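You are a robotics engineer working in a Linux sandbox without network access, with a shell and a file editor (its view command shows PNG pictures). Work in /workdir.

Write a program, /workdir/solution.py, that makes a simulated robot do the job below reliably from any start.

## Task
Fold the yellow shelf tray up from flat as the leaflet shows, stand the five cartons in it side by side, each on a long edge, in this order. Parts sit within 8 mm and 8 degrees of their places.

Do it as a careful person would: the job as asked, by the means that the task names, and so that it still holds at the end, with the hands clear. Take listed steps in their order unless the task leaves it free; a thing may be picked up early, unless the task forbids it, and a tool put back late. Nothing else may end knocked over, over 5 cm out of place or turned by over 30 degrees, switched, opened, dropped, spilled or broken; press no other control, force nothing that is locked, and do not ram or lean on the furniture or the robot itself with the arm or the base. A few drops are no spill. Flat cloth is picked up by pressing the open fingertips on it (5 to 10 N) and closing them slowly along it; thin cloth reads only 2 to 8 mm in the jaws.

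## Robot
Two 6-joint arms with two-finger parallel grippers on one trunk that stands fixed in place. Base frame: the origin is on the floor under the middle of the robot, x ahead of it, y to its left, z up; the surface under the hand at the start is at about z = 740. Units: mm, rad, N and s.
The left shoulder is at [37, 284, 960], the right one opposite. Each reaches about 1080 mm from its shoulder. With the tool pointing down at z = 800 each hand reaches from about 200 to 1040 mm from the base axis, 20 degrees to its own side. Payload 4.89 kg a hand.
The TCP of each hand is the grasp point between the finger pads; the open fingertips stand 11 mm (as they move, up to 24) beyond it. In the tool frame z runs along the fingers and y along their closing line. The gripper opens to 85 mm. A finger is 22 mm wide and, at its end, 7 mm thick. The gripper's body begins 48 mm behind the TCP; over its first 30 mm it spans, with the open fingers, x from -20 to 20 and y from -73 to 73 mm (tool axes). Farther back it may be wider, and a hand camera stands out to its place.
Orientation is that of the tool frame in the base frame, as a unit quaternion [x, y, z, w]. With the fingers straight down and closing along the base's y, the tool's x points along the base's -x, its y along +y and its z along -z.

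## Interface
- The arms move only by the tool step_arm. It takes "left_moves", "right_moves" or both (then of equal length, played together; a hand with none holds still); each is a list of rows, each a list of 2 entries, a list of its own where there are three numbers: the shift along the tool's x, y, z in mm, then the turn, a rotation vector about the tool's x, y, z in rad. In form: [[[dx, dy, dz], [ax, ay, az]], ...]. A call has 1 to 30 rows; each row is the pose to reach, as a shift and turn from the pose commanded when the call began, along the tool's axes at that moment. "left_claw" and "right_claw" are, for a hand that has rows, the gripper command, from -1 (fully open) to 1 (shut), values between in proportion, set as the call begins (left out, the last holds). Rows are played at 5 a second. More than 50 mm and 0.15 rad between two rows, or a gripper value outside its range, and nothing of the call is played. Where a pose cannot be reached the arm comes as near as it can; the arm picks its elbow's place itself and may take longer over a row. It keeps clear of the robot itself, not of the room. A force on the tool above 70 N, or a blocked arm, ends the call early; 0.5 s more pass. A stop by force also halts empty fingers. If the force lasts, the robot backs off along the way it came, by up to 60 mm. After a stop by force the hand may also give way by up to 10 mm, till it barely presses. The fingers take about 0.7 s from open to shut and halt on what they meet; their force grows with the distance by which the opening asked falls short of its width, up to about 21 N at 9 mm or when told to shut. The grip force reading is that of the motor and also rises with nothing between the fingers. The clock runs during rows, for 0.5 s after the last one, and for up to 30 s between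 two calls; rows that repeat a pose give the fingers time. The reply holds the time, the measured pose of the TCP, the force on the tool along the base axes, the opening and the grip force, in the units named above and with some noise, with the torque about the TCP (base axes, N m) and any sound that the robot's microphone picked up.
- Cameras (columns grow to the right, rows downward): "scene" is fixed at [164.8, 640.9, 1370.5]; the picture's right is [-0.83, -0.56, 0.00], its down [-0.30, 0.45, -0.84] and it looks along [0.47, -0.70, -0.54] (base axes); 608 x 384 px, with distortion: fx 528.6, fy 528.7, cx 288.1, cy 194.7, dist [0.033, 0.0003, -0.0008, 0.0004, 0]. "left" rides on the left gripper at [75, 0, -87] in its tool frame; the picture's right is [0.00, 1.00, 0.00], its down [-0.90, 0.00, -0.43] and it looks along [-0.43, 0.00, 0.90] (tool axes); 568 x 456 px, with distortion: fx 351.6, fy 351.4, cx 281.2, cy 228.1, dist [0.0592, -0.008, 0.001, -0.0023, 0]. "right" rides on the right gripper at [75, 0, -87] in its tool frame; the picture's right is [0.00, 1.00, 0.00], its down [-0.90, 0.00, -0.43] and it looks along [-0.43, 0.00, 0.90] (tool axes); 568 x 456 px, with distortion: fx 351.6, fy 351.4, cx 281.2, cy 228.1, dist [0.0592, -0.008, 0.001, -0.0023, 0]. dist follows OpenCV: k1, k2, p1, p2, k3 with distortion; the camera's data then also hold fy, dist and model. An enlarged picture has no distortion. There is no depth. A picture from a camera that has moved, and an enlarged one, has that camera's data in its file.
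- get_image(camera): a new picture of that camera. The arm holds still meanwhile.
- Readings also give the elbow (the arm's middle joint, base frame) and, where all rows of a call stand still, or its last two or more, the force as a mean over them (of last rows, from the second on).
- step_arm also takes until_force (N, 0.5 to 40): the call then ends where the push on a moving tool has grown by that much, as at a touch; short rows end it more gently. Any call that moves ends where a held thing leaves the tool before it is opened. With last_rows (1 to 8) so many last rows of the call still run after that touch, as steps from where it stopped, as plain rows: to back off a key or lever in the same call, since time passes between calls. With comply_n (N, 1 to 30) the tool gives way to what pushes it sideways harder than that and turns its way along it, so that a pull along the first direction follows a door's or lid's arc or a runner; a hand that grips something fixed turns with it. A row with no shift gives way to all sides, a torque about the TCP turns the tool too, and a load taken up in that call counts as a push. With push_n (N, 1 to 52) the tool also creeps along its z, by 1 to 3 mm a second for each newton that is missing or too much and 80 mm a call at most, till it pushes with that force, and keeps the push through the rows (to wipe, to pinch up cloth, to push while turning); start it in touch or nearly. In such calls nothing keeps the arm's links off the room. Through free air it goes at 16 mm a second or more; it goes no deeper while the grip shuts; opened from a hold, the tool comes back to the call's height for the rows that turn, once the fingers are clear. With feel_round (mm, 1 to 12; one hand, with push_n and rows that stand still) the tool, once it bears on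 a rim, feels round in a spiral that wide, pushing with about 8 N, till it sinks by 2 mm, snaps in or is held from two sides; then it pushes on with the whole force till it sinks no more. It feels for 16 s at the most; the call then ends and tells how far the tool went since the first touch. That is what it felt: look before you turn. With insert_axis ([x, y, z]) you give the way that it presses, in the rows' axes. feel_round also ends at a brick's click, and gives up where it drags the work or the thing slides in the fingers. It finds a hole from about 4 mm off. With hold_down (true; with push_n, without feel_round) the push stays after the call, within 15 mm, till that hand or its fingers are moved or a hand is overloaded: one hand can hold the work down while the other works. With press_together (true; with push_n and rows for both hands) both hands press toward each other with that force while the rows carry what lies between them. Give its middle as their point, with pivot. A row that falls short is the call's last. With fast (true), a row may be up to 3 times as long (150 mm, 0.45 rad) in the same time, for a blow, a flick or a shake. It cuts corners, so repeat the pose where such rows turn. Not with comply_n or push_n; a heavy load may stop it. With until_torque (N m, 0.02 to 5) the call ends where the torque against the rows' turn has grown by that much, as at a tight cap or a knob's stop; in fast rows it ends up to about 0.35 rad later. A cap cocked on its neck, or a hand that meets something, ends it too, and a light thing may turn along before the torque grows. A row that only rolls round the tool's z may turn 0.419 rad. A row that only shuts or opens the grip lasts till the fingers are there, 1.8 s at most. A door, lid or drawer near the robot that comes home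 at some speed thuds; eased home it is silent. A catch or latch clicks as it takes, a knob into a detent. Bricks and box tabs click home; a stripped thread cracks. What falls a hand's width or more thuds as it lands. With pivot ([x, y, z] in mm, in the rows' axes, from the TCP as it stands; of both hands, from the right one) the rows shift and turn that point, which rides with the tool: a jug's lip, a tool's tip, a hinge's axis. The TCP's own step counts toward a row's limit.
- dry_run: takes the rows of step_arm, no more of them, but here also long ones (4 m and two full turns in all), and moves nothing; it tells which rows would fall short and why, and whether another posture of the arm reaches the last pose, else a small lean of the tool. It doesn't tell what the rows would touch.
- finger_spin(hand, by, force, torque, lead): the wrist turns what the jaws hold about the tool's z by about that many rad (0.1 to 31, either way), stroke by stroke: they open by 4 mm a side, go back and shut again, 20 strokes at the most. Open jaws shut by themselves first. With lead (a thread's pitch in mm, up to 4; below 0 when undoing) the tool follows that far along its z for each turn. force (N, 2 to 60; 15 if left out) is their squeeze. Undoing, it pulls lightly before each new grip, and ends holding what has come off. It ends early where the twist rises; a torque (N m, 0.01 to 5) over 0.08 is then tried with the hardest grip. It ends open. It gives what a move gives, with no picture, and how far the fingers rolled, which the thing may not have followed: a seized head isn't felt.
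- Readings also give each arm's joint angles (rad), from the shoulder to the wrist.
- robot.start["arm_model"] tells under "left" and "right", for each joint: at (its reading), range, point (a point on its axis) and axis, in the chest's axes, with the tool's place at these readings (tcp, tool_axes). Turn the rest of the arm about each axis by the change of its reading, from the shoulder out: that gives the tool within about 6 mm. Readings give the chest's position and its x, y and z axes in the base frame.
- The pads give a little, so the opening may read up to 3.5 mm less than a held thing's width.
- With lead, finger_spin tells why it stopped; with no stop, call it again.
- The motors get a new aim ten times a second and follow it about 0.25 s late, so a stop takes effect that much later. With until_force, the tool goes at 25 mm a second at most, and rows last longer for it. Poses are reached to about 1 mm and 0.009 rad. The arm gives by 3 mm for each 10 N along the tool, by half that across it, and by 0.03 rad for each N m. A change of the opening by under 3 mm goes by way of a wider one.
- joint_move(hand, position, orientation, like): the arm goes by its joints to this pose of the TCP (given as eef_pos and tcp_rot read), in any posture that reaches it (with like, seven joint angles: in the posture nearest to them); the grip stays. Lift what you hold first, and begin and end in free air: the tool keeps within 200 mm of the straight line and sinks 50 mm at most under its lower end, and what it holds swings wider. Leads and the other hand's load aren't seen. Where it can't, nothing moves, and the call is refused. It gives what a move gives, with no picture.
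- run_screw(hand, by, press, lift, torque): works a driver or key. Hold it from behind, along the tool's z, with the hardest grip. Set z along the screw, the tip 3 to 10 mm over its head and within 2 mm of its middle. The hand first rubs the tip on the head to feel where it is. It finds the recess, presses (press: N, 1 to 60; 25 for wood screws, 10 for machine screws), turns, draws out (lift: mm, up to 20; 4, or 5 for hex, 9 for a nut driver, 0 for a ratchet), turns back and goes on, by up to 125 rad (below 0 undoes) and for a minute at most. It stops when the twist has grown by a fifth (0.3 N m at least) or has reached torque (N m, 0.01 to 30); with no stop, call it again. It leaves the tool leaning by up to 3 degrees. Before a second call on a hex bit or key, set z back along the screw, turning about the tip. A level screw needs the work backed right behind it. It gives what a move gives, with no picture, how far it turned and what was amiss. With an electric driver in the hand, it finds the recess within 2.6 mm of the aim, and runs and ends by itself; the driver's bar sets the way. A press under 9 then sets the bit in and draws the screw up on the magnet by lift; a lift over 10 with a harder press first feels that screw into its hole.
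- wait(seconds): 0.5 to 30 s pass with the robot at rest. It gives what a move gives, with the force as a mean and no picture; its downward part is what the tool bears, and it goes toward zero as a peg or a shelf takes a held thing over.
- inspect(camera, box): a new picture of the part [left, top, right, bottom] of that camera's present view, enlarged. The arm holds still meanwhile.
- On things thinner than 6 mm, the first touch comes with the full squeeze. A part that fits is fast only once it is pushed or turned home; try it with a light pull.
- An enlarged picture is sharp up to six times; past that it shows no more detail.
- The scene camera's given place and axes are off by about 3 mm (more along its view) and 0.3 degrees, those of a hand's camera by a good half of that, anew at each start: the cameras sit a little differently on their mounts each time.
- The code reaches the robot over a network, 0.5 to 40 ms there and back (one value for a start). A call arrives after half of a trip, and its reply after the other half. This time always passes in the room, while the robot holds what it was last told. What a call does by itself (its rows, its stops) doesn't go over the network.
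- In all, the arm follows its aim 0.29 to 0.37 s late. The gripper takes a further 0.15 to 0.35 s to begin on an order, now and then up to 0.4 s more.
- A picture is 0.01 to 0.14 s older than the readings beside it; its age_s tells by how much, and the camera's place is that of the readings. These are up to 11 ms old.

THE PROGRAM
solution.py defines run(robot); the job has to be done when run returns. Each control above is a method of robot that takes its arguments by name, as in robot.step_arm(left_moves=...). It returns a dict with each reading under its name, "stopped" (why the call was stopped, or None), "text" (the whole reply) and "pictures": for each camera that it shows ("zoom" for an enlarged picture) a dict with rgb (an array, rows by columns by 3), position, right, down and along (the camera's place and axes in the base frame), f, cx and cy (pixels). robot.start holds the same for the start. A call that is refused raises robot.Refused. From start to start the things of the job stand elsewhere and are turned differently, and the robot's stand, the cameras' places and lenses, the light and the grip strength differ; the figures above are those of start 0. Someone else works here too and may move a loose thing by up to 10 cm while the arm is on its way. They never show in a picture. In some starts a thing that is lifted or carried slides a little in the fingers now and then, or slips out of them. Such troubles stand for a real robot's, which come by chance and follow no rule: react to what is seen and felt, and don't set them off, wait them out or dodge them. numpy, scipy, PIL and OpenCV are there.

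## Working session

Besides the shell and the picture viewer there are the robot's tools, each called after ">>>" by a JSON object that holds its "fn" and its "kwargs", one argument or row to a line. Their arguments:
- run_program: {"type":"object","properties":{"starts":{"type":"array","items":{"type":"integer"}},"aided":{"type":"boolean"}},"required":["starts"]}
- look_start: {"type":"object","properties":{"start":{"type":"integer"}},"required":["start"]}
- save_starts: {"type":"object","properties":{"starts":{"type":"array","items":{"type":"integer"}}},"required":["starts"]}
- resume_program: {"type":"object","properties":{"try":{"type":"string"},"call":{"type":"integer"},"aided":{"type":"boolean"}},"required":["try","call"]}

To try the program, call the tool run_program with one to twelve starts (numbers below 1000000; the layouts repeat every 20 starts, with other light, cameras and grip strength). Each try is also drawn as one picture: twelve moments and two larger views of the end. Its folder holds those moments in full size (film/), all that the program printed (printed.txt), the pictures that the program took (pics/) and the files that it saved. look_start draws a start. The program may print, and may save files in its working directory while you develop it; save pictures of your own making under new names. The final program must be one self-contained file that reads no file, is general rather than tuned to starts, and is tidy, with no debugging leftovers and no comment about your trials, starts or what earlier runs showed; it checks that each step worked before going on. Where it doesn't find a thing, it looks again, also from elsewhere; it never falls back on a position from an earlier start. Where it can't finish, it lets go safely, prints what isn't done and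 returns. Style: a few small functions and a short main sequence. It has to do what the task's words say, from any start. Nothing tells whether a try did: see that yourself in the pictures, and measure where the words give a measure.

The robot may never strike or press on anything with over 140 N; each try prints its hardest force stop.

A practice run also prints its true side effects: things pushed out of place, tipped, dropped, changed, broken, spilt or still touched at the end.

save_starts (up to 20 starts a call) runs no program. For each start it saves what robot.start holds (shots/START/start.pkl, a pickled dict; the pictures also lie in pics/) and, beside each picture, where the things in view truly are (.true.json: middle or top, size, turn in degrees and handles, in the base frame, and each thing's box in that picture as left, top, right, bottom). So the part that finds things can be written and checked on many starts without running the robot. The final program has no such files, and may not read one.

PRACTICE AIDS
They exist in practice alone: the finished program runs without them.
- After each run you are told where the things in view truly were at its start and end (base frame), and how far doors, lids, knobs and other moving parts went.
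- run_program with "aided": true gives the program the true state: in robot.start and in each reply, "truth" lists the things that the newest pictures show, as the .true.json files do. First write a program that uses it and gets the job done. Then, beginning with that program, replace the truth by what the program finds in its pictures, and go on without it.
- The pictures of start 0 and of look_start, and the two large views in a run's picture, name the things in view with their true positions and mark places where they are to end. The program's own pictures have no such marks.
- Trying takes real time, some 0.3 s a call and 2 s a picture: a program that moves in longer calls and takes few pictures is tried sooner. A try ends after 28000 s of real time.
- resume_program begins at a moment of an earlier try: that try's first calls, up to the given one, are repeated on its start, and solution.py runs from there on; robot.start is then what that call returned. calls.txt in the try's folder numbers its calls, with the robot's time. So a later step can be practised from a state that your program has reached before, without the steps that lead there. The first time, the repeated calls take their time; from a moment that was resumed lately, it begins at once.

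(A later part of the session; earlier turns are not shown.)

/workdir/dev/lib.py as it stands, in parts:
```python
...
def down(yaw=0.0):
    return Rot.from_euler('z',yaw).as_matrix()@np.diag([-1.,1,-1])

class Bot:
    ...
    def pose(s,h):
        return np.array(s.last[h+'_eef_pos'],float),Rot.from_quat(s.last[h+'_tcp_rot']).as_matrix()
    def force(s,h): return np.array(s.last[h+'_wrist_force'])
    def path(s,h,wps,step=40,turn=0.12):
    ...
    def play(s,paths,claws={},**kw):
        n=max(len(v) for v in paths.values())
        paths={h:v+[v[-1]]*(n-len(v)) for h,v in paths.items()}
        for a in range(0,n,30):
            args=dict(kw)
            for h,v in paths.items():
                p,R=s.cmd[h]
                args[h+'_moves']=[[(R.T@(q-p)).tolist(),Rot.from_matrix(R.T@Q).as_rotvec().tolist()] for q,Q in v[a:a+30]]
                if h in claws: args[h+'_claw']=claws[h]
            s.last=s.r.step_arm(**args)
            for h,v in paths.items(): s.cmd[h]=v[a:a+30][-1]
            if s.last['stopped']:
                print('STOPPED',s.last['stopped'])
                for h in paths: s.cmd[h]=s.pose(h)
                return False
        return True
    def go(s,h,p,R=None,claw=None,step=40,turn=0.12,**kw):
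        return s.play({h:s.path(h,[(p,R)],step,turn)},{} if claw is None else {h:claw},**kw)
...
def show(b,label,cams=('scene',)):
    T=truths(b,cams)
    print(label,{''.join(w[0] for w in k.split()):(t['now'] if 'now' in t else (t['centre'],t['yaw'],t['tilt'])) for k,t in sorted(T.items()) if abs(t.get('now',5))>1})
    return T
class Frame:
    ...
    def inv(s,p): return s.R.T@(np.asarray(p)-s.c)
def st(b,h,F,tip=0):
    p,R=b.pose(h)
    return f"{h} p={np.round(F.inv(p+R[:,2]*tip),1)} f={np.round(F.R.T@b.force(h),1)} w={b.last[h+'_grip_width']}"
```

```bash
cd /workdir; python3 - <<'E'
s=open('dev/lib.py').read()
s=s.replace("print('STOPPED',s.last['stopped'])","print('STOPPED',s.last['stopped'][:70])")
s=s.replace("for h in paths: s.cmd[h]=s.pose(h)","for h in paths: s.cmd[h]=s.nearest(h,[old[h]]+paths[h][a:a+30])")
s=s.replace("            args=dict(kw)\n","            args=dict(kw); old=dict(s.cmd)\n")
s=s.replace("    def go(s,","""    def nearest(s,h,rows):
        m=s.pose(h)[0]; best=(1e9,rows[0])
        for (p,R),(q,Q) in zip(rows,rows[1:]):
            d=q-p; t=np.clip((m-p)@d/max(d@d,1e-9),0,1); e=np.linalg.norm(p+t*d-m)
            if e<best[0]: best=(e,(p+t*d,R@Rot.from_rotvec(t*Rot.from_matrix(R.T@Q).as_rotvec()).as_matrix()))
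        return best[1] if best[0]<4 else s.pose(h)
    def go(s,""")
open('dev/lib.py','w').write(s)
E
cat > dev/e2.py <<'E'
def run(robot):
    b=Bot(robot)
    T=[t for t in robot.start['truth'] if t['name']=='yellow shelf tray'][0]
    yaw=np.radians(T['yaw']%180)
    F=Frame(T['centre'],yaw)   # u to the left, v toward the robot
    R=down(yaw-np.pi/2)
    b.play({'left':b.path('left',[(F.p(60,125,200),R),(F.p(60,125,40),R)]),'right':b.path('right',[(F.p(-80,-30,200),R),(F.p(-80,-30,40),R)])},{'left':1,'right':1})
    b.go('right',F.p(-80,-30,10),step=3,until_force=3)
    b.play({'right':[b.cmd['right']]*4},push_n=30,hold_down=True);print(st(b,'right',F))
    robot.inspect(camera='left',box=[200,200,370,400])
    for name,Rl,half in (('side',R,11),('back',down(yaw-np.pi),7.5)):
        b.go('left',F.p(60,125,40),Rl)
        b.go('left',F.p(60,106.5+half+4,10),step=3,until_force=2); print(name,st(b,'left',F))
        z=F.inv(b.cmd['left'][0])[2]
        for d in (3,1,0,-1,-2,-3):
            b.play({'left':[(F.p(60,106.5+half+d,z),Rl)]*3});print(d,st(b,'left',F))
            if (F.R.T@b.force('left'))[1]>8: break
        v0=106.5+half+d
        for a in (2,5,10,20,30,45):
            t=np.radians(a)
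            b.play({'left':b.path('left',[(F.p(60,v0-51.5*(1-np.cos(t)),z+min(51.5*np.sin(t),30)),Rl)],step=2)});print(a,st(b,'left',F),end=' ')
            show(b,'')
        b.go('left',F.p(60,125,60));show(b,'released')
E
cat dev/lib.py dev/e2.py > solution.py
```

```text
(no output)
```

>>> {"fn": "run_program", "kwargs": {
  "starts": [7],
  "aided": true
}}

```text
start 7: the program ran to its end; ended at 51 s after 48 calls; force stops 0; side effects: st tray is still touched; picture: runs/005_start7/film.png
truly, at the start (base frame, mm): yellow shelf tray middle [706.0, -24.0, 741.0], turned -91.0 degrees; sealed battery carton middle [794.0, 347.0, 800.0], turned -8.0 degrees; sealed battery carton middle [786.0, 292.0, 800.0], turned -8.0 degrees; sealed battery carton middle [779.0, 236.0, 800.0], turned -8.0 degrees; sealed battery carton middle [663.0, -314.0, 800.0], turned -35.0 degrees; sealed battery carton middle [631.0, -360.0, 800.0], turned -35.0 degrees; carton comb middle [647.0, -337.0, 755.0], turned -125.0 degrees; yellow shelf tray right inner wall middle [701.0, -214.0, 741.0], turned to -0.0 degrees (shut 90.0, open 0.0); yellow shelf tray right wall top middle [702.0, -186.0, 741.0], turned to -0.0 degrees (shut 90.0, open 0.0); yellow shelf tray right outer wall middle [703.0, -158.0, 741.0], turned to 0.0 degrees (shut 90.0, open 0.0); yellow shelf tray right front ear middle [623.0, -151.0, 741.0], turned to 0.0 degrees (shut 90.0, open 0.0); yellow shelf tray right back ear middle [782.0, -155.0, 741.0], turned to 0.0 degrees (shut 90.0, open 0.0); yellow shelf tray left front ear middle [629.0, 107.0, 741.0], turned to -0.0 degrees (shut 90.0, open 0.0); yellow shelf tray left inner wall middle [710.0, 166.0, 741.0],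 turned to -0.0 degrees (shut 90.0, open 0.0); yellow shelf tray left wall top middle [709.0, 139.0, 741.0], turned to -0.0 degrees (shut 90.0, open 0.0); carton comb middle [786.0, 292.0, 755.0], turned -98.0 degrees
truly, at the end (base frame, mm): yellow shelf tray middle [707.0, -23.0, 741.0], turned -91.0 degrees; sealed battery carton middle [794.0, 347.0, 800.0], turned -8.0 degrees; sealed battery carton middle [786.0, 292.0, 800.0], turned -8.0 degrees; sealed battery carton middle [779.0, 236.0, 800.0], turned -8.0 degrees; sealed battery carton middle [663.0, -314.0, 800.0], turned -35.0 degrees; sealed battery carton middle [631.0, -360.0, 800.0], turned -35.0 degrees; yellow shelf tray right outer wall middle [705.0, -157.0, 741.0], turned to 0.1 degrees (shut 90.0, open 0.0); yellow shelf tray right back ear middle [784.0, -154.0, 741.0], turned to 0.1 degrees (shut 90.0, open 0.0); yellow shelf tray right wall top middle [704.0, -185.0, 741.0], turned to -0.0 degrees (shut 90.0, open 0.0); yellow shelf tray front wall middle [626.0, -21.0, 741.0], turned to 0.5 degrees (shut 90.0, open 0.0); yellow shelf tray back wall middle [788.0, -25.0, 741.0], turned to 0.1 degrees (shut 90.0, open 0.0); yellow shelf tray left front ear middle [631.0, 108.0, 741.0], turned to -0.0 degrees (shut 90.0, open 0.0); yellow shelf tray right inner wall middle [703.0, -213.0, 741.0], turned to -0.0 degrees (shut 90.0, open 0.0); yellow shelf tray right front ear middle [625.0, -151.0, 741.0], turned to 0.0 degrees (shut 90.0, open 0.0); yellow shelf tray left outer wall middle [710.0, 111.0, 741.0], turned to -0.0 degrees (shut 90.0, open 0.0); yellow shelf tray left wall top middle [711.0, 139.0, 741.0], turned to -0.0 degrees (shut 90.0, open 0.0)
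truly, parts that move: yellow shelf tray right inner wall turns from 90 (shut) to 0 (open) degrees: -0 at the start, -0 to -0 on the way, -0 at the end; yellow shelf tray right wall top turns from 90 (shut) to 0 (open) degrees: -0 at the start, -0 to -0 on the way, -0 at the end; yellow shelf tray right outer wall turns from 90 (shut) to 0 (open) degrees: 0 at the start, 0 to 0.1 on the way, 0.1 at the end; yellow shelf tray right front ear turns from 90 (shut) to 0 (open) degrees: 0 at the start, 0 to 0 on the way, 0 at the end; yellow shelf tray right back ear turns from 90 (shut) to 0 (open) degrees: 0 at the start, 0 to 0.1 on the way, 0.1 at the end; yellow shelf tray left front ear turns from 90 (shut) to 0 (open) degrees: -0 at the start, -0 to -0 on the way, -0 at the end; yellow shelf tray left inner wall turns from 90 (shut) to 0 (open) degrees: -0 at the start, -0 to -0 on the way, -0 at the end; yellow shelf tray left wall top turns from 90 (shut) to 0 (open) degrees: -0 at the start, -0 to -0 on the way, -0 at the end
STOPPED stopped in row 7 (right hand): the force on the tool changed by as muc
right p=[-80.2 -29.4  25.3] f=[-3.6 10.  28.3] w=0.2
STOPPED stopped in row 8 (left hand): the force on the tool changed by as much
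side left p=[ 59.3 124.3  24. ] f=[ 1.1 -1.4  1.2] w=0.0
3 left p=[ 59.2 121.7  23.9] f=[0.5 0.8 1.8] w=0.0
1 left p=[ 59.2 119.7  24.1] f=[0.4 2.1 0.7] w=0.0
0 left p=[ 59.2 119.1  23.9] f=[-0.4  1.4  1.4] w=0.0
-1 left p=[ 59.3 117.6  23.9] f=[0.6 1.7 1.3] w=0.0
-2 left p=[ 59.3 117.5  23.9] f=[0.2 2.1 2.1] w=0.0
-3 left p=[ 59.8 117.3  23.6] f=[ 1.2  4.9 -0.5] w=0.0
2 left p=[ 59.7 116.9  24.5] f=[1.2 3.3 0.5] w=0.0  {'b': ([707.0, -23.0, 741.0], -91.0, 0)}
5 left p=[ 59.7 116.8  26.7] f=[1.7 3.8 0. ] w=0.0  {'b': ([707.0, -23.0, 741.0], -91.0, 0), 'fw': 3.1}
10 left p=[ 58.7 114.7  32.1] f=[-0.8  0.2 -0.4] w=0.0  {'b': ([707.0, -23.0, 741.0], -91.0, 0)}
20 left p=[ 58.3 112.4  40.8] f=[ 0.2 -0.3 -0.7] w=0.0  {'b': ([707.0, -23.0, 741.0], -91.0, 0)}
30 left p=[ 59.3 108.9  48.7] f=[-0.2  0.6 -0.7] w=0.0  {'b': ([707.0, -23.0, 741.0], -91.0, 0)}
45 left p=[ 59.  101.1  53.3] f=[ 0.6  0.1 -0.3] w=0.0  {'b': ([707.0, -23.0, 741.0], -91.0, 0)}
released {'b': ([707.0, -23.0, 741.0], -91.0, 0)}
STOPPED stopped in row 8 (left hand): the force on the tool changed by as much
back left p=[ 59.2 122.4  23.9] f=[ 0.1 -1.7  1.2] w=0.0
3 left p=[ 58.9 118.2  23.9] f=[0.9 2.3 1.8] w=0.0
1 left p=[ 59.3 116.1  23.9] f=[-0.6  1.7  2. ] w=0.0
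0 left p=[ 59.5 115.7  23.9] f=[0.9 1.  1.8] w=0.0
-1 left p=[ 59.3 114.8  24.2] f=[-0.1  0.2 -0.4] w=0.0
-2 left p=[ 59.5 113.8  24. ] f=[-0.6  1.   0. ] w=0.0
-3 left p=[ 60.1 112.2  23.8] f=[-0.9  0.9  1.4] w=0.0
2 left p=[ 59.8 112.   25.5] f=[ 0.1  0.7 -0.7] w=0.0  {'b': ([707.0, -23.0, 741.0], -91.0, 0)}
5 left p=[ 59.8 112.1  28.1] f=[-0.3 -0.9 -0.7] w=0.0  {'b': ([707.0, -23.0, 741.0], -91.0, 0)}
10 left p=[ 59.9 111.7  32.2] f=[-0.3  0.1 -0.6] w=0.0  {'b': ([707.0, -23.0, 741.0], -91.0, 0)}
20 left p=[ 59.4 109.8  41.5] f=[1.1 0.2 0. ] w=0.0  {'b': ([707.0, -23.0, 741.0], -91.0, 0)}
30 left p=[ 59.4 105.2  50.3] f=[-0.9 -1.1 -0.4] w=0.0  {'b': ([707.0, -23.0, 741.0], -91.0, 0)}
45 left p=[59.5 97.4 53.8] f=[ 0.8  0.9 -0.4] w=0.0  {'b': ([707.0, -23.0, 741.0], -91.0, 0)}
released {'b': ([707.0, -23.0, 741.0], -91.0, 0)}
```

```bash
cd /workdir; ls runs/005_start7/pics | head -12; python3 -c "
import cv2,numpy as np
a=cv2.imread('runs/003_start12/pics/002_zoom.png')
import glob
z=cv2.imread(sorted(glob.glob('runs/005_start7/pics/*zoom.png'))[0]);print(z.shape)
g=cv2.imread('runs/003_start12/pics/001_zoom.png')[100:290,40:200]
g=cv2.resize(g,None,fx=z.shape[0]/190,fy=z.shape[0]/190,interpolation=cv2.INTER_CUBIC)[:z.shape[0]]
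o=np.hstack([z,g]);o=(255*(o/255)**.6).astype('u1');cv2.imwrite('dev/o.png',o)"
```

```text
000_left.json
000_left.png
000_right.json
000_right.png
000_scene.json
000_scene.png
005_zoom.json
005_zoom.png
017_scene.json
017_scene.png
019_scene.json
019_scene.png
(453, 568, 3)
```

View /workdir/dev/o.png

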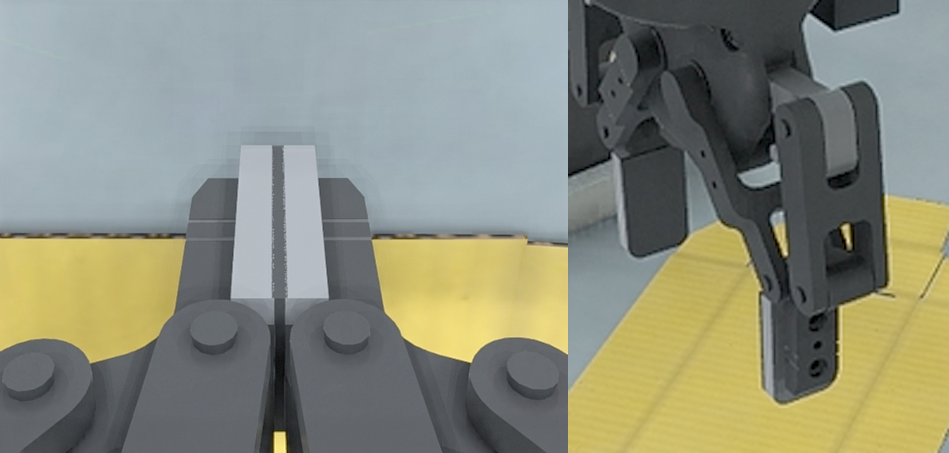

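```bash
cd /workdir; cat > dev/e2.py <<'E'
def run(robot):
    b=Bot(robot)
    T=[t for t in robot.start['truth'] if t['name']=='yellow shelf tray'][0]
    yaw=np.radians(T['yaw']%180)
    F=Frame(T['centre'],yaw)   # u to the left, v toward the robot
    R=down(yaw-np.pi/2)
    b.play({'left':b.path('left',[(F.p(60,125,200),R),(F.p(60,125,40),R)]),'right':b.path('right',[(F.p(-80,-40,200),R),(F.p(-80,-40,40),R)])},{'left':1,'right':1})
    b.go('right',F.p(-80,-40,10),step=3,until_force=3)
    b.play({'right':[b.cmd['right']]*4},push_n=30,hold_down=True);print(st(b,'right',F))
    Rl=R;half=11
    b.go('left',F.p(60,106.5+half+4,10),step=3,until_force=2)
    z=F.inv(b.cmd['left'][0])[2]
    for d in (-2,-4,-5,-6,-7,-8):
        b.play({'left':[(F.p(60,106.5+half+d,z),Rl)]*3});print(d,st(b,'left',F))
        if (F.R.T@b.force('left'))[1]>9: break
    v0=106.5+half+d
    for a in (3,6,10,15,20,30,45,60,75):
        t=np.radians(a)
        b.play({'left':b.path('left',[(F.p(60,v0-51.5*(1-np.cos(t)),z+min(51.5*np.sin(t),20)),Rl)],step=2)});print(a,st(b,'left',F),end=' ')
        show(b,'')
    for v,zz in ((67,30),(55,35),(45,35),(30,30),(20,20)):
        b.go('left',F.p(60,v,24+zz),step=4);print(v,st(b,'left',F),end=' ');show(b,'')
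        b.go('left',F.p(60,125,24+zz),step=10);show(b,'released')
        b.go('left',F.p(60,125,24+10),step=10)
        b.go('left',F.p(60,95,24+20),step=5)
    b.go('left',F.p(60,125,40),step=10)
    robot.wait(seconds=20);show(b,'later')
E
cat dev/lib.py dev/e2.py > solution.py
```

```text
(no output)
```

>>> {"fn": "run_program", "kwargs": {
  "starts": [7],
  "aided": true
}}

```text
start 7: the program ran to its end; ended at 96 s after 60 calls; force stops 0; side effects: st tray is still touched; picture: runs/006_start7/film.png
truly, at the start (base frame, mm): yellow shelf tray middle [706.0, -24.0, 741.0], turned -91.0 degrees; sealed battery carton middle [794.0, 347.0, 800.0], turned -8.0 degrees; sealed battery carton middle [786.0, 292.0, 800.0], turned -8.0 degrees; sealed battery carton middle [779.0, 236.0, 800.0], turned -8.0 degrees; sealed battery carton middle [663.0, -314.0, 800.0], turned -35.0 degrees; sealed battery carton middle [631.0, -360.0, 800.0], turned -35.0 degrees; carton comb middle [647.0, -337.0, 755.0], turned -125.0 degrees; yellow shelf tray right inner wall middle [701.0, -214.0, 741.0], turned to -0.0 degrees (shut 90.0, open 0.0); yellow shelf tray right wall top middle [702.0, -186.0, 741.0], turned to -0.0 degrees (shut 90.0, open 0.0); yellow shelf tray right outer wall middle [703.0, -158.0, 741.0], turned to 0.0 degrees (shut 90.0, open 0.0); yellow shelf tray right front ear middle [623.0, -151.0, 741.0], turned to 0.0 degrees (shut 90.0, open 0.0); yellow shelf tray right back ear middle [782.0, -155.0, 741.0], turned to 0.0 degrees (shut 90.0, open 0.0); yellow shelf tray left front ear middle [629.0, 107.0, 741.0], turned to -0.0 degrees (shut 90.0, open 0.0); yellow shelf tray left inner wall middle [710.0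, 166.0, 741.0], turned to -0.0 degrees (shut 90.0, open 0.0); yellow shelf tray left wall top middle [709.0, 139.0, 741.0], turned to -0.0 degrees (shut 90.0, open 0.0); carton comb middle [786.0, 292.0, 755.0], turned -98.0 degrees
truly, at the end (base frame, mm): yellow shelf tray middle [710.0, -22.0, 741.0], turned -92.0 degrees; sealed battery carton middle [794.0, 347.0, 800.0], turned -8.0 degrees; sealed battery carton middle [786.0, 292.0, 800.0], turned -8.0 degrees; sealed battery carton middle [779.0, 236.0, 800.0], turned -8.0 degrees; sealed battery carton middle [663.0, -314.0, 800.0], turned -35.0 degrees; sealed battery carton middle [631.0, -360.0, 800.0], turned -35.0 degrees; yellow shelf tray right back ear middle [784.0, -155.0, 741.0], turned to 0.1 degrees (shut 90.0, open 0.0); yellow shelf tray right outer wall middle [704.0, -156.0, 741.0], turned to 0.1 degrees (shut 90.0, open 0.0); yellow shelf tray front wall middle [629.0, -19.0, 741.0], turned to -0.0 degrees (shut 90.0, open 0.0); yellow shelf tray back wall middle [791.0, -26.0, 741.0], turned to 0.1 degrees (shut 90.0, open 0.0); yellow shelf tray right wall top middle [703.0, -184.0, 741.0], turned to -0.0 degrees (shut 90.0, open 0.0); yellow shelf tray left front ear middle [636.0, 110.0, 741.0], turned to 0.1 degrees (shut 90.0, open 0.0); yellow shelf tray right inner wall middle [702.0, -212.0, 741.0], turned to -0.0 degrees (shut 90.0, open 0.0); yellow shelf tray right front ear middle [625.0, -148.0, 741.0], turned to 0.1 degrees (shut 90.0, open 0.0); yellow shelf tray left outer wall middle [716.0, 112.0, 741.0], turned to 0.2 degrees (shut 90.0, open 0.0); yellow shelf tray left wall top middle [717.0, 140.0, 741.0], turned to -0.0 degrees (shut 90.0, open 0.0)
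truly, parts that move: yellow shelf tray right inner wall turns from 90 (shut) to 0 (open) degrees: -0 at the start, -0 to -0 on the way, -0 at the end; yellow shelf tray right wall top turns from 90 (shut) to 0 (open) degrees: -0 at the start, -0 to -0 on the way, -0 at the end; yellow shelf tray right outer wall turns from 90 (shut) to 0 (open) degrees: 0 at the start, 0 to 0.1 on the way, 0.1 at the end; yellow shelf tray right front ear turns from 90 (shut) to 0 (open) degrees: 0 at the start, 0 to 0.1 on the way, 0.1 at the end; yellow shelf tray right back ear turns from 90 (shut) to 0 (open) degrees: 0 at the start, 0 to 0.1 on the way, 0.1 at the end; yellow shelf tray left front ear turns from 90 (shut) to 0 (open) degrees: -0 at the start, -0 to 0.2 on the way, 0.1 at the end; yellow shelf tray left inner wall turns from 90 (shut) to 0 (open) degrees: -0 at the start, -0 to -0 on the way, -0 at the end; yellow shelf tray left wall top turns from 90 (shut) to 0 (open) degrees: -0 at the start, -0 to -0 on the way, -0 at the end
STOPPED stopped in row 7 (right hand): the force on the tool changed by as muc
right p=[-80.7 -39.4  25.3] f=[-2.9  9.  28.1] w=0.2
STOPPED stopped in row 8 (left hand): the force on the tool changed by as much
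-2 left p=[ 58.1 117.7  23.8] f=[-0.5  2.2  1.3] w=0.0
-4 left p=[ 58.2 117.4  23.8] f=[0.6 6.1 3.3] w=0.0
-5 left p=[ 58.9 116.   24.3] f=[0.9 6.2 1.3] w=0.0
-6 left p=[ 58.9 115.7  24.3] f=[2.9 8.4 4.1] w=0.0
-7 left p=[ 59.4 114.8  24.4] f=[4.  9.4 3.1] w=0.0
3 left p=[ 59.7 113.7  25.3] f=[ 1.6  5.2 -0.5] w=0.0  {'b': ([709.0, -23.0, 741.0], -92.0, 0)}
6 left p=[ 59.5 113.8  28.4] f=[ 1.3  4.3 -0.9] w=0.0  {'b': ([709.0, -23.0, 741.0], -92.0, 0), 'fw': 4.3}
10 left p=[ 59.9 112.1  31.7] f=[1.2 3.5 0. ] w=0.0  {'b': ([709.0, -23.0, 741.0], -93.0, 0), 'fw': 6.8}
15 left p=[ 59.3 110.2  37.7] f=[ 0.1  0.6 -0.2] w=0.0  {'b': ([709.0, -23.0, 741.0], -93.0, 0)}
20 left p=[ 57.8 108.6  40.9] f=[ 0.6 -0.2  0. ] w=0.0  {'b': ([709.0, -23.0, 741.0], -93.0, 0)}
30 left p=[ 59.1 103.8  43.6] f=[-0.1 -0.9 -0.2] w=0.0  {'b': ([709.0, -23.0, 741.0], -93.0, 0)}
45 left p=[58.9 96.2 43.1] f=[1.6 0.4 0.1] w=0.0  {'b': ([710.0, -23.0, 741.0], -93.0, 0)}
60 left p=[58.6 85.6 43.1] f=[-0.4  0.3  0.1] w=0.0  {'b': ([710.0, -23.0, 741.0], -93.0, 0)}
75 left p=[59.  72.8 43.8] f=[-0.2 -0.2 -0.3] w=0.0  {'b': ([710.0, -23.0, 741.0], -93.0, 0)}
67 left p=[58.6 66.6 53.6] f=[-0.6  0.5 -0.3] w=0.0  {'b': ([710.0, -23.0, 741.0], -93.0, 0)}
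released {'b': ([710.0, -23.0, 741.0], -93.0, 0)}
55 left p=[58.9 55.1 57.3] f=[-0.2 -0.9  0.1] w=0.0  {'b': ([710.0, -22.0, 741.0], -92.0, 0)}
released {'b': ([710.0, -22.0, 741.0], -92.0, 0)}
45 left p=[59.1 45.5 58.4] f=[0.4 0.3 0. ] w=0.0  {'b': ([710.0, -22.0, 741.0], -92.0, 0)}
released {'b': ([710.0, -22.0, 741.0], -92.0, 0)}
30 left p=[59.5 31.2 52.8] f=[ 0.  -0.4  0. ] w=0.0  {'b': ([710.0, -22.0, 741.0], -92.0, 0)}
released {'b': ([710.0, -22.0, 741.0], -92.0, 0)}
20 left p=[59.6 20.9 43.1] f=[ 0.  -0.3  0.2] w=0.0  {'b': ([710.0, -22.0, 741.0], -92.0, 0)}
released {'b': ([710.0, -22.0, 741.0], -92.0, 0)}
later {'b': ([710.0, -22.0, 741.0], -92.0, 0)}
```

```bash
cd /workdir; cat > dev/e2.py <<'E'
def run(robot):
    b=Bot(robot)
    T=[t for t in robot.start['truth'] if t['name']=='yellow shelf tray'][0]
    yaw=np.radians(T['yaw']%180)
    F=Frame(T['centre'],yaw)   # u to the left, v toward the robot
    R=down(yaw-np.pi/2)
    Rh=Rot.from_rotvec(F.R[:,0]*0.35).as_matrix()@down(yaw+np.pi/2)
    print(Rh[:,2],Rh[:,0])
    b.play({'left':b.path('left',[(F.p(0,125,200),R),(F.p(0,125,40),R)]),'right':b.path('right',[(F.p(0,-60,250),Rh),(F.p(0,-45,40),Rh)])},{'left':1,'right':-1})
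    print(b.last['text'][-300:])
    b.go('right',F.p(0,-45,0),step=3,until_force=3)
    p=b.cmd['right'][0]
    b.play({'right':[(p-[0,0,8],Rh)]*4});print(st(b,'right',F))
    Rl=R;half=11
    b.go('left',F.p(0,106.5+half+4,10),step=3,until_force=2)
    z=F.inv(b.cmd['left'][0])[2]
    b.go('left',F.p(0,106.5+half-1,z))
    try:
        b.play({'left':[b.cmd['left']]*8},push_n=10,insert_axis=[-1,0,0]);print(st(b,'left',F),st(b,'right',F));print(b.last['text'][-300:])
        for a in range(5):
            p=b.pose('left')[0]; b.cmd['left']=(p,Rl)
            b.play({'left':b.path('left',[(p+[0,0,4],Rl)],step=1)},push_n=10 if a<3 else 5,insert_axis=[-1,0,0]);print(st(b,'left',F),end=' ')
            show(b,'')
    except robot.Refused as e: print(e); return
    p=b.pose('left')[0]; b.cmd['left']=(p,Rl)
    for v,zz in ((80,25),(67,30),(55,35),(45,35),(30,30),(20,20)):
        b.go('left',F.p(0,v,24+zz),step=4);print(v,st(b,'left',F),end=' ');show(b,'')
        b.go('left',F.p(0,125,24+zz),step=10);show(b,'released')
        b.go('left',F.p(0,125,24+5),step=10)
        b.go('left',F.p(0,95,24+15),step=5)
    b.go('left',F.p(0,125,40),step=10)
    robot.wait(seconds=20);show(b,'later')
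E
cat dev/lib.py dev/e2.py > solution.py
```

```text
(no output)
```

>>> {"fn": "run_program", "kwargs": {
  "starts": [7],
  "aided": true
}}

```text
start 7: the program ran to its end; ended at 102 s after 56 calls; force stops 0; side effects: none; picture: runs/007_start7/film.png
truly, at the start (base frame, mm): yellow shelf tray middle [706.0, -24.0, 741.0], turned -91.0 degrees; sealed battery carton middle [794.0, 347.0, 800.0], turned -8.0 degrees; sealed battery carton middle [786.0, 292.0, 800.0], turned -8.0 degrees; sealed battery carton middle [779.0, 236.0, 800.0], turned -8.0 degrees; sealed battery carton middle [663.0, -314.0, 800.0], turned -35.0 degrees; sealed battery carton middle [631.0, -360.0, 800.0], turned -35.0 degrees; carton comb middle [647.0, -337.0, 755.0], turned -125.0 degrees; yellow shelf tray right inner wall middle [701.0, -214.0, 741.0], turned to -0.0 degrees (shut 90.0, open 0.0); yellow shelf tray right wall top middle [702.0, -186.0, 741.0], turned to -0.0 degrees (shut 90.0, open 0.0); yellow shelf tray right outer wall middle [703.0, -158.0, 741.0], turned to 0.0 degrees (shut 90.0, open 0.0); yellow shelf tray right front ear middle [623.0, -151.0, 741.0], turned to 0.0 degrees (shut 90.0, open 0.0); yellow shelf tray right back ear middle [782.0, -155.0, 741.0], turned to 0.0 degrees (shut 90.0, open 0.0); yellow shelf tray left front ear middle [629.0, 107.0, 741.0], turned to -0.0 degrees (shut 90.0, open 0.0); yellow shelf tray left inner wall middle [710.0, 166.0, 741.0], turned to -0.0 degrees (shut 90.0, open 0.0); yellow shelf tray left wall top middle [709.0, 139.0, 741.0], turned to -0.0 degrees (shut 90.0, open 0.0); carton comb middle [786.0, 292.0, 755.0], turned -98.0 degrees
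truly, at the end (base frame, mm): yellow shelf tray middle [733.0, -24.0, 741.0], turned -91.0 degrees; sealed battery carton middle [794.0, 347.0, 800.0], turned -8.0 degrees; sealed battery carton middle [786.0, 292.0, 800.0], turned -8.0 degrees; sealed battery carton middle [779.0, 236.0, 800.0], turned -8.0 degrees; sealed battery carton middle [663.0, -314.0, 800.0], turned -35.0 degrees; sealed battery carton middle [631.0, -360.0, 800.0], turned -35.0 degrees; yellow shelf tray front wall middle [652.0, -23.0, 741.0], turned to -0.1 degrees (shut 90.0, open 0.0); yellow shelf tray back wall middle [814.0, -26.0, 741.0], turned to 0.0 degrees (shut 90.0, open 0.0); yellow shelf tray right front ear middle [651.0, -152.0, 741.0], turned to 0.0 degrees (shut 90.0, open 0.0); yellow shelf tray left front ear middle [656.0, 107.0, 741.0], turned to 0.0 degrees (shut 90.0, open 0.0); yellow shelf tray right outer wall middle [730.0, -158.0, 741.0], turned to 0.0 degrees (shut 90.0, open 0.0); yellow shelf tray right back ear middle [810.0, -155.0, 741.0], turned to 0.0 degrees (shut 90.0, open 0.0); yellow shelf tray left outer wall middle [735.0, 110.0, 741.0], turned to 0.0 degrees (shut 90.0, open 0.0); yellow shelf tray right wall top middle [730.0, -186.0, 741.0], turned to -0.0 degrees (shut 90.0, open 0.0); yellow shelf tray left back ear middle [815.0, 104.0, 741.0], turned to 0.0 degrees (shut 90.0, open 0.0); yellow shelf tray left wall top middle [736.0, 138.0, 741.0], turned to -0.0 degrees (shut 90.0, open 0.0)
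truly, parts that move: yellow shelf tray right inner wall turns from 90 (shut) to 0 (open) degrees: -0 at the start, -0 to -0 on the way, -0 at the end; yellow shelf tray right wall top turns from 90 (shut) to 0 (open) degrees: -0 at the start, -0 to -0 on the way, -0 at the end; yellow shelf tray right outer wall turns from 90 (shut) to 0 (open) degrees: 0 at the start, 0 to 0 on the way, 0 at the end; yellow shelf tray right front ear turns from 90 (shut) to 0 (open) degrees: 0 at the start, 0 to 0 on the way, 0 at the end; yellow shelf tray right back ear turns from 90 (shut) to 0 (open) degrees: 0 at the start, 0 to 0 on the way, 0 at the end; yellow shelf tray left front ear turns from 90 (shut) to 0 (open) degrees: -0 at the start, -0 to -0 on the way, 0 at the end; yellow shelf tray left inner wall turns from 90 (shut) to 0 (open) degrees: -0 at the start, -0 to -0 on the way, -0 at the end; yellow shelf tray left wall top turns from 90 (shut) to 0 (open) degrees: -0 at the start, -0 to -0 on the way, -0 at the end
[-0.34284558  0.00598439 -0.93937271] [ 0.93922964 -0.01639431 -0.34289781]
3, 0.0, 0.618, 1.328, 1.443, -2.731]
right_elbow: [407.8, -307.6, 1181.1]
left joints allow a turn about the tool's z of: [3.491, -2.443]
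right joints allow a turn about the tool's z of: [5.76, -0.175]
chest position: [-0.1, 0.2, 960.1]
chest axes: [[1.0, 0.0, 0.0], [0.0, 1.0, 0.0], [0.0, 0.0, 1.0]]
right p=[-12.3 -46.3  97.4] f=[-0.   0.3 -0.8] w=85.4
STOPPED stopped in row 8 (left hand): the force on the tool changed by as much
left p=[-0.8 95.3 24. ] f=[0.4 1.6 2.3] w=0.0 right p=[-12.3 -46.3  97.5] f=[-1.4 -0.6 -0.5] w=85.4
4
right_grasp_force: 0.1
right_joint angles: [0.295, 1.054, 0.0, 0.703, 1.436, 1.445, -2.733]
right_elbow: [410.9, -306.8, 1169.8]
left joints allow a turn about the tool's z of: [3.491, -2.443]
chest position: [-0.2, 0.2, 960.1]
chest axes: [[1.0, 0.0, 0.0001], [0.0, 1.0, 0.0], [-0.0001, 0.0, 1.0]]
left p=[-0.4 86.2 27.2] f=[-1.   0.2  0.1] w=0.0  {'b': ([733.0, -24.0, 741.0], -91.0, 0)}
left p=[-0.6 73.7 31.5] f=[-0.6  0.1 -0.6] w=0.0  {'b': ([733.0, -24.0, 741.0], -91.0, 0)}
left p=[-0.8 62.2 35.5] f=[ 0.5 -0.2 -0.1] w=0.0  {'b': ([733.0, -24.0, 741.0], -91.0, 0)}
left p=[-0.3 56.  39.6] f=[-0.3 -0.   0.7] w=0.0  {'b': ([733.0, -24.0, 741.0], -91.0, 0)}
left p=[-0.8 50.3 43.8] f=[-1.3 -0.7 -0.8] w=0.0  {'b': ([733.0, -24.0, 741.0], -91.0, 0)}
80 left p=[-0.3 79.5 49.5] f=[0.4 1.6 0.1] w=0.0  {'b': ([733.0, -24.0, 741.0], -91.0, 0)}
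released {'b': ([733.0, -24.0, 741.0], -91.0, 0)}
67 left p=[ 0.5 66.7 53.4] f=[-0.2 -1.2 -0.6] w=0.0  {'b': ([733.0, -24.0, 741.0], -91.0, 0)}
released {'b': ([733.0, -24.0, 741.0], -91.0, 0)}
55 left p=[-0.3 55.4 58.9] f=[-0.4 -0.3  0.2] w=0.0  {'b': ([733.0, -24.0, 741.0], -91.0, 0)}
released {'b': ([733.0, -24.0, 741.0], -91.0, 0)}
45 left p=[ 0.5 46.2 59.5] f=[ 0.5  0.2 -0.4] w=0.0  {'b': ([733.0, -24.0, 741.0], -91.0, 0)}
released {'b': ([733.0, -24.0, 741.0], -91.0, 0)}
30 left p=[ 0.7 30.2 54.7] f=[0.2 0.  1.3] w=0.0  {'b': ([733.0, -24.0, 741.0], -91.0, 0)}
released {'b': ([733.0, -24.0, 741.0], -91.0, 0)}
20 left p=[ 0.9 20.2 43.6] f=[0.3 0.8 0.9] w=0.0  {'b': ([733.0, -24.0, 741.0], -91.0, 0)}
released {'b': ([733.0, -24.0, 741.0], -91.0, 0)}
later {'b': ([733.0, -24.0, 741.0], -91.0, 0)}
```

View /workdir/runs/007_start7/film.png

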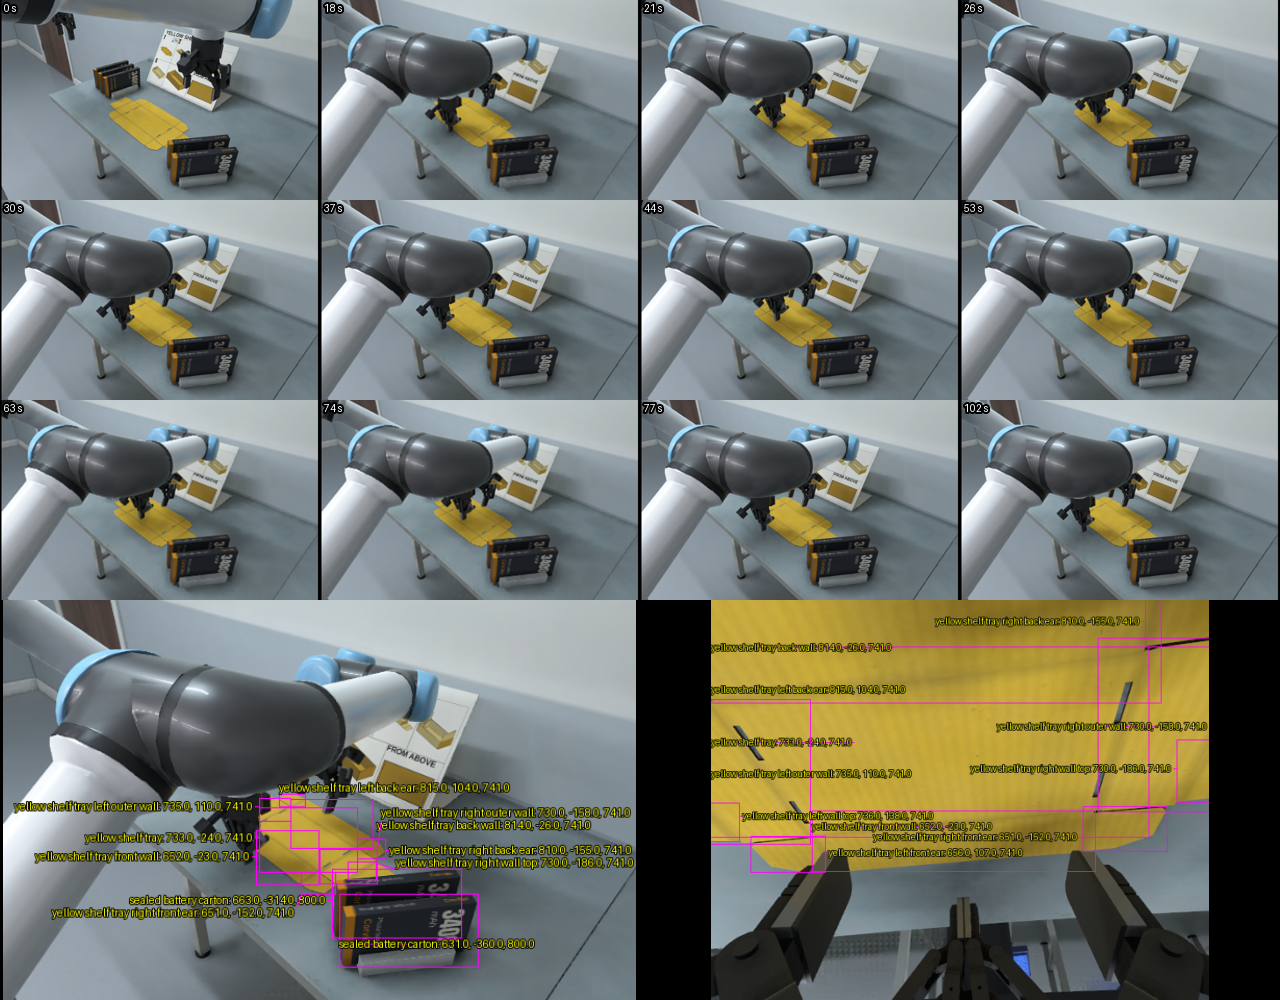

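```bash
cd /workdir; head -12 runs/007_start7/calls.txt; ls runs/007_start7/film
```

```text
1 6.2 s step_arm
2 7.5 s step_arm
3 11.0 s step_arm
4 12.5 s step_arm
5 14.7 s step_arm
6 15.6 s step_arm
7 17.9 s step_arm
8 19.4 s step_arm
9 19.5 s get_image
10 21.0 s step_arm
11 21.0 s get_image
12 22.5 s step_arm
00_0s.png
01_18s.png
02_21s.png
03_26s.png
04_30s.png
05_37s.png
06_44s.png
07_53s.png
08_63s.png
09_74s.png
10_77s.png
11_102s.png
```

```bash
cd /workdir; python3 - <<'E'
s=open('dev/lib.py').read()
s=s.replace("            for h,v in paths.items(): s.cmd[h]=v[a:a+30][-1]\n","            for h,v in paths.items(): s.cmd[h]=v[a:a+30][-1]\n            for l in s.last['text'].split('\\n'):\n                if not l.startswith(('left_','right_','chest','clock','left joints','right joints','stopped in')): print('NOTE',l)\n")
s+='''
def dry(b,paths):
    args={}
    for h,v in paths.items():
        p,R=b.cmd[h]
        args[h+'_moves']=[[(R.T@(q-p)).tolist(),Rot.from_matrix(R.T@Q).as_rotvec().tolist()] for q,Q in v]
    return b.r.dry_run(**args)
'''
open('dev/lib.py','w').write(s)
E
cat > dev/e3.py <<'E'
def run(robot):
    b=Bot(robot)
    F=Frame([706,-24],np.pi/2)
    R=down(0)
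    b.play({'left':b.path('left',[(F.p(0,125,200),R),(F.p(0,125,40),R)]),'right':b.path('right',[(F.p(-200,-45,300),down(np.pi*.99))])},{'left':1,'right':-1})
    for tilt in (0,.15,.35):
        Rh=Rot.from_rotvec(F.R[:,0]*tilt).as_matrix()@down(np.pi*.99)
        r=dry(b,{'right':[(F.p(0,-45,250),Rh),(F.p(0,-45,15),Rh)]}); print(tilt,r['text'],list(r))
    b.go('right',F.p(-300,125,300),R,claw=1)
    for d in (200,150,120,100,80,60):
        r=dry(b,{'right':[(F.p(-300,125,40),R),(F.p(-d,125,40),R)]}); print(d,r['text'])
E
cat dev/lib.py dev/e3.py > solution.py
```

```text
(no output)
```

>>> {"fn": "run_program", "kwargs": {
  "starts": [7],
  "aided": true
}}

```text
start 7: the program ran to its end; ended at 12 s after 11 calls; force stops 0; side effects: none; picture: runs/008_start7/film.png
truly, at the start (base frame, mm): yellow shelf tray middle [706.0, -24.0, 741.0], turned -91.0 degrees; sealed battery carton middle [794.0, 347.0, 800.0], turned -8.0 degrees; sealed battery carton middle [786.0, 292.0, 800.0], turned -8.0 degrees; sealed battery carton middle [779.0, 236.0, 800.0], turned -8.0 degrees; sealed battery carton middle [663.0, -314.0, 800.0], turned -35.0 degrees; sealed battery carton middle [631.0, -360.0, 800.0], turned -35.0 degrees; carton comb middle [647.0, -337.0, 755.0], turned -125.0 degrees; yellow shelf tray right inner wall middle [701.0, -214.0, 741.0], turned to -0.0 degrees (shut 90.0, open 0.0); yellow shelf tray right wall top middle [702.0, -186.0, 741.0], turned to -0.0 degrees (shut 90.0, open 0.0); yellow shelf tray right outer wall middle [703.0, -158.0, 741.0], turned to 0.0 degrees (shut 90.0, open 0.0); yellow shelf tray right front ear middle [623.0, -151.0, 741.0], turned to 0.0 degrees (shut 90.0, open 0.0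); yellow shelf tray right back ear middle [782.0, -155.0, 741.0], turned to 0.0 degrees (shut 90.0, open 0.0); yellow shelf tray left front ear middle [629.0, 107.0, 741.0], turned to -0.0 degrees (shut 90.0, open 0.0); yellow shelf tray left inner wall middle [710.0, 166.0, 741.0], turned to -0.0 degrees (shut 90.0, open 0.0); yellow shelf tray left wall top middle [709.0, 139.0, 741.0], turned to -0.0 degrees (shut 90.0, open 0.0); carton comb middle [786.0, 292.0, 755.0], turned -98.0 degrees
truly, at the end (base frame, mm): yellow shelf tray middle [706.0, -24.0, 741.0], turned -91.0 degrees; sealed battery carton middle [794.0, 347.0, 800.0], turned -8.0 degrees; sealed battery carton middle [786.0, 292.0, 800.0], turned -8.0 degrees; sealed battery carton middle [779.0, 236.0, 800.0], turned -8.0 degrees; sealed battery carton middle [663.0, -314.0, 800.0], turned -35.0 degrees; sealed battery carton middle [631.0, -360.0, 800.0], turned -35.0 degrees; yellow shelf tray front wall middle [625.0, -22.0, 741.0], turned to -0.0 degrees (shut 90.0, open 0.0); yellow shelf tray right front ear middle [623.0, -151.0, 741.0], turned to 0.0 degrees (shut 90.0, open 0.0); yellow shelf tray left front ear middle [629.0, 107.0, 741.0], turned to -0.0 degrees (shut 90.0, open 0.0); yellow shelf tray right outer wall middle [703.0, -158.0, 741.0], turned to 0.0 degrees (shut 90.0, open 0.0); yellow shelf tray left outer wall middle [709.0, 110.0, 741.0], turned to 0.0 degrees (shut 90.0, open 0.0); yellow shelf tray right wall top middle [702.0, -186.0, 741.0], turned to -0.0 degrees (shut 90.0, open 0.0); yellow shelf tray back wall middle [787.0, -25.0, 741.0], turned to -0.0 degrees (shut 90.0, open 0.0); yellow shelf tray left wall top middle [709.0, 139.0, 741.0], turned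 to -0.0 degrees (shut 90.0, open 0.0); yellow shelf tray right inner wall middle [701.0, -214.0, 741.0], turned to -0.0 degrees (shut 90.0, open 0.0); yellow shelf tray left inner wall middle [710.0, 166.0, 741.0], turned to -0.0 degrees (shut 90.0, open 0.0)
truly, parts that move: yellow shelf tray right inner wall turns from 90 (shut) to 0 (open) degrees: -0 at the start, -0 to -0 on the way, -0 at the end; yellow shelf tray right wall top turns from 90 (shut) to 0 (open) degrees: -0 at the start, -0 to -0 on the way, -0 at the end; yellow shelf tray right outer wall turns from 90 (shut) to 0 (open) degrees: 0 at the start, 0 to 0 on the way, 0 at the end; yellow shelf tray right front ear turns from 90 (shut) to 0 (open) degrees: 0 at the start, 0 to 0 on the way, 0 at the end; yellow shelf tray right back ear turns from 90 (shut) to 0 (open) degrees: 0 at the start, 0 to 0 on the way, 0 at the end; yellow shelf tray left front ear turns from 90 (shut) to 0 (open) degrees: -0 at the start, -0 to -0 on the way, -0 at the end; yellow shelf tray left inner wall turns from 90 (shut) to 0 (open) degrees: -0 at the start, -0 to -0 on the way, -0 at the end; yellow shelf tray left wall top turns from 90 (shut) to 0 (open) degrees: -0 at the start, -0 to -0 on the way, -0 at the end
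0 right hand would fall short: row 2 (row 2: the arm would meet the other arm; short by 101.0 mm and 0.0 rad; no clear posture reaches the last pose from here; it does with the tool turned by [0.262, 0.0, 0.0] rad about the base axes) ['stopped', 'text', 'right hand would fall short', 'truth', 'pictures']
0.15 every row is in reach ['stopped', 'text', 'every row is in reach', 'truth', 'pictures']
0.35 every row is in reach ['stopped', 'text', 'every row is in reach', 'truth', 'pictures']
200 every row is in reach
150 every row is in reach
120 every row is in reach
100 every row is in reach
80 every row is in reach
60 right hand would fall short: row 2 (row 2: the arm would meet the other arm; short by 21.0 mm and 0.0 rad; no clear posture reaches the last pose from here; it does with the tool turned by [0.192, 0.192, 0.0] rad about the base axes)
```

```bash
cd /workdir; python3 - <<'E'
s=open('dev/lib.py').read()
s=s.replace("            if s.last['stopped']:\n","""            for h in paths:
                e=np.linalg.norm(s.pose(h)[0]-s.cmd[h][0])
                if not s.last['stopped'] and (e>12 or 'push_n' in kw):
                    if 'push_n' not in kw: print('OFF',h,e)
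                    s.cmd[h]=(s.pose(h)[0],s.cmd[h][1])
            if s.last['stopped']:
""")
s=s.replace("print('STOPPED',s.last['stopped'][:70])","if 'as was asked' not in s.last['stopped']: print('STOPPED',s.last['stopped'])")
open('dev/lib.py','w').write(s)
E
cat > dev/e2.py <<'E'
def run(robot):
    b=Bot(robot)
    T=[t for t in robot.start['truth'] if t['name']=='yellow shelf tray'][0]
    yaw=np.radians(T['yaw']%180)
    F=Frame(T['centre'],yaw)   # u to the left, v toward the robot
    R=down(yaw-np.pi/2)
    Rh=Rot.from_rotvec(F.R[:,1]*-0.5).as_matrix()@down(yaw)
    print(Rh[:,2],Rh[:,0])
    tip=Rh@[0,0,24]
    b.play({'left':b.path('left',[(F.p(0,125,200),R),(F.p(0,125,40),R)]),'right':b.path('right',[(F.p(0,-40,250),Rh),(F.p(10,-40,20)-tip,Rh)])},{'left':1,'right':1})
    b.go('right',F.p(10,-40,-5)-tip,step=3,until_force=3);print(st(b,'right',F,24))
    p=b.cmd['right'][0]
    b.play({'right':[(p-[3,0,8],Rh)]*4});print(st(b,'right',F,24))
    Rl=R;half=11
    b.go('left',F.p(0,106.5+half+4,10),step=3,until_force=2)
    z=F.inv(b.cmd['left'][0])[2]
    b.go('left',F.p(0,106.5+half-1,z))
    b.play({'left':[b.cmd['left']]*8},push_n=10,insert_axis=[-1,0,0]);print(st(b,'left',F),st(b,'right',F))
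    for a in range(4):
        p=b.cmd['left'][0]
        b.play({'left':b.path('left',[(p+[0,0,5],Rl)],step=2.5)},push_n=10 if a<3 else 5,insert_axis=[-1,0,0]);print(st(b,'left',F),end=' ')
        show(b,'')
    for v,zz in ((80,25),(67,30),(55,35),(45,35),(30,30),(20,20)):
        b.go('left',F.p(0,v,24+zz),step=4);print(v,st(b,'left',F),end=' ');show(b,'')
        b.go('left',F.p(0,125,24+zz),step=10);show(b,'released')
        b.go('left',F.p(0,125,24+5),step=10)
        b.go('left',F.p(0,95,24+15),step=5)
    b.go('left',F.p(0,125,40),step=10)
    robot.wait(seconds=20);show(b,'later')
E
cat dev/lib.py dev/e2.py > solution.py
```

```text
(no output)
```

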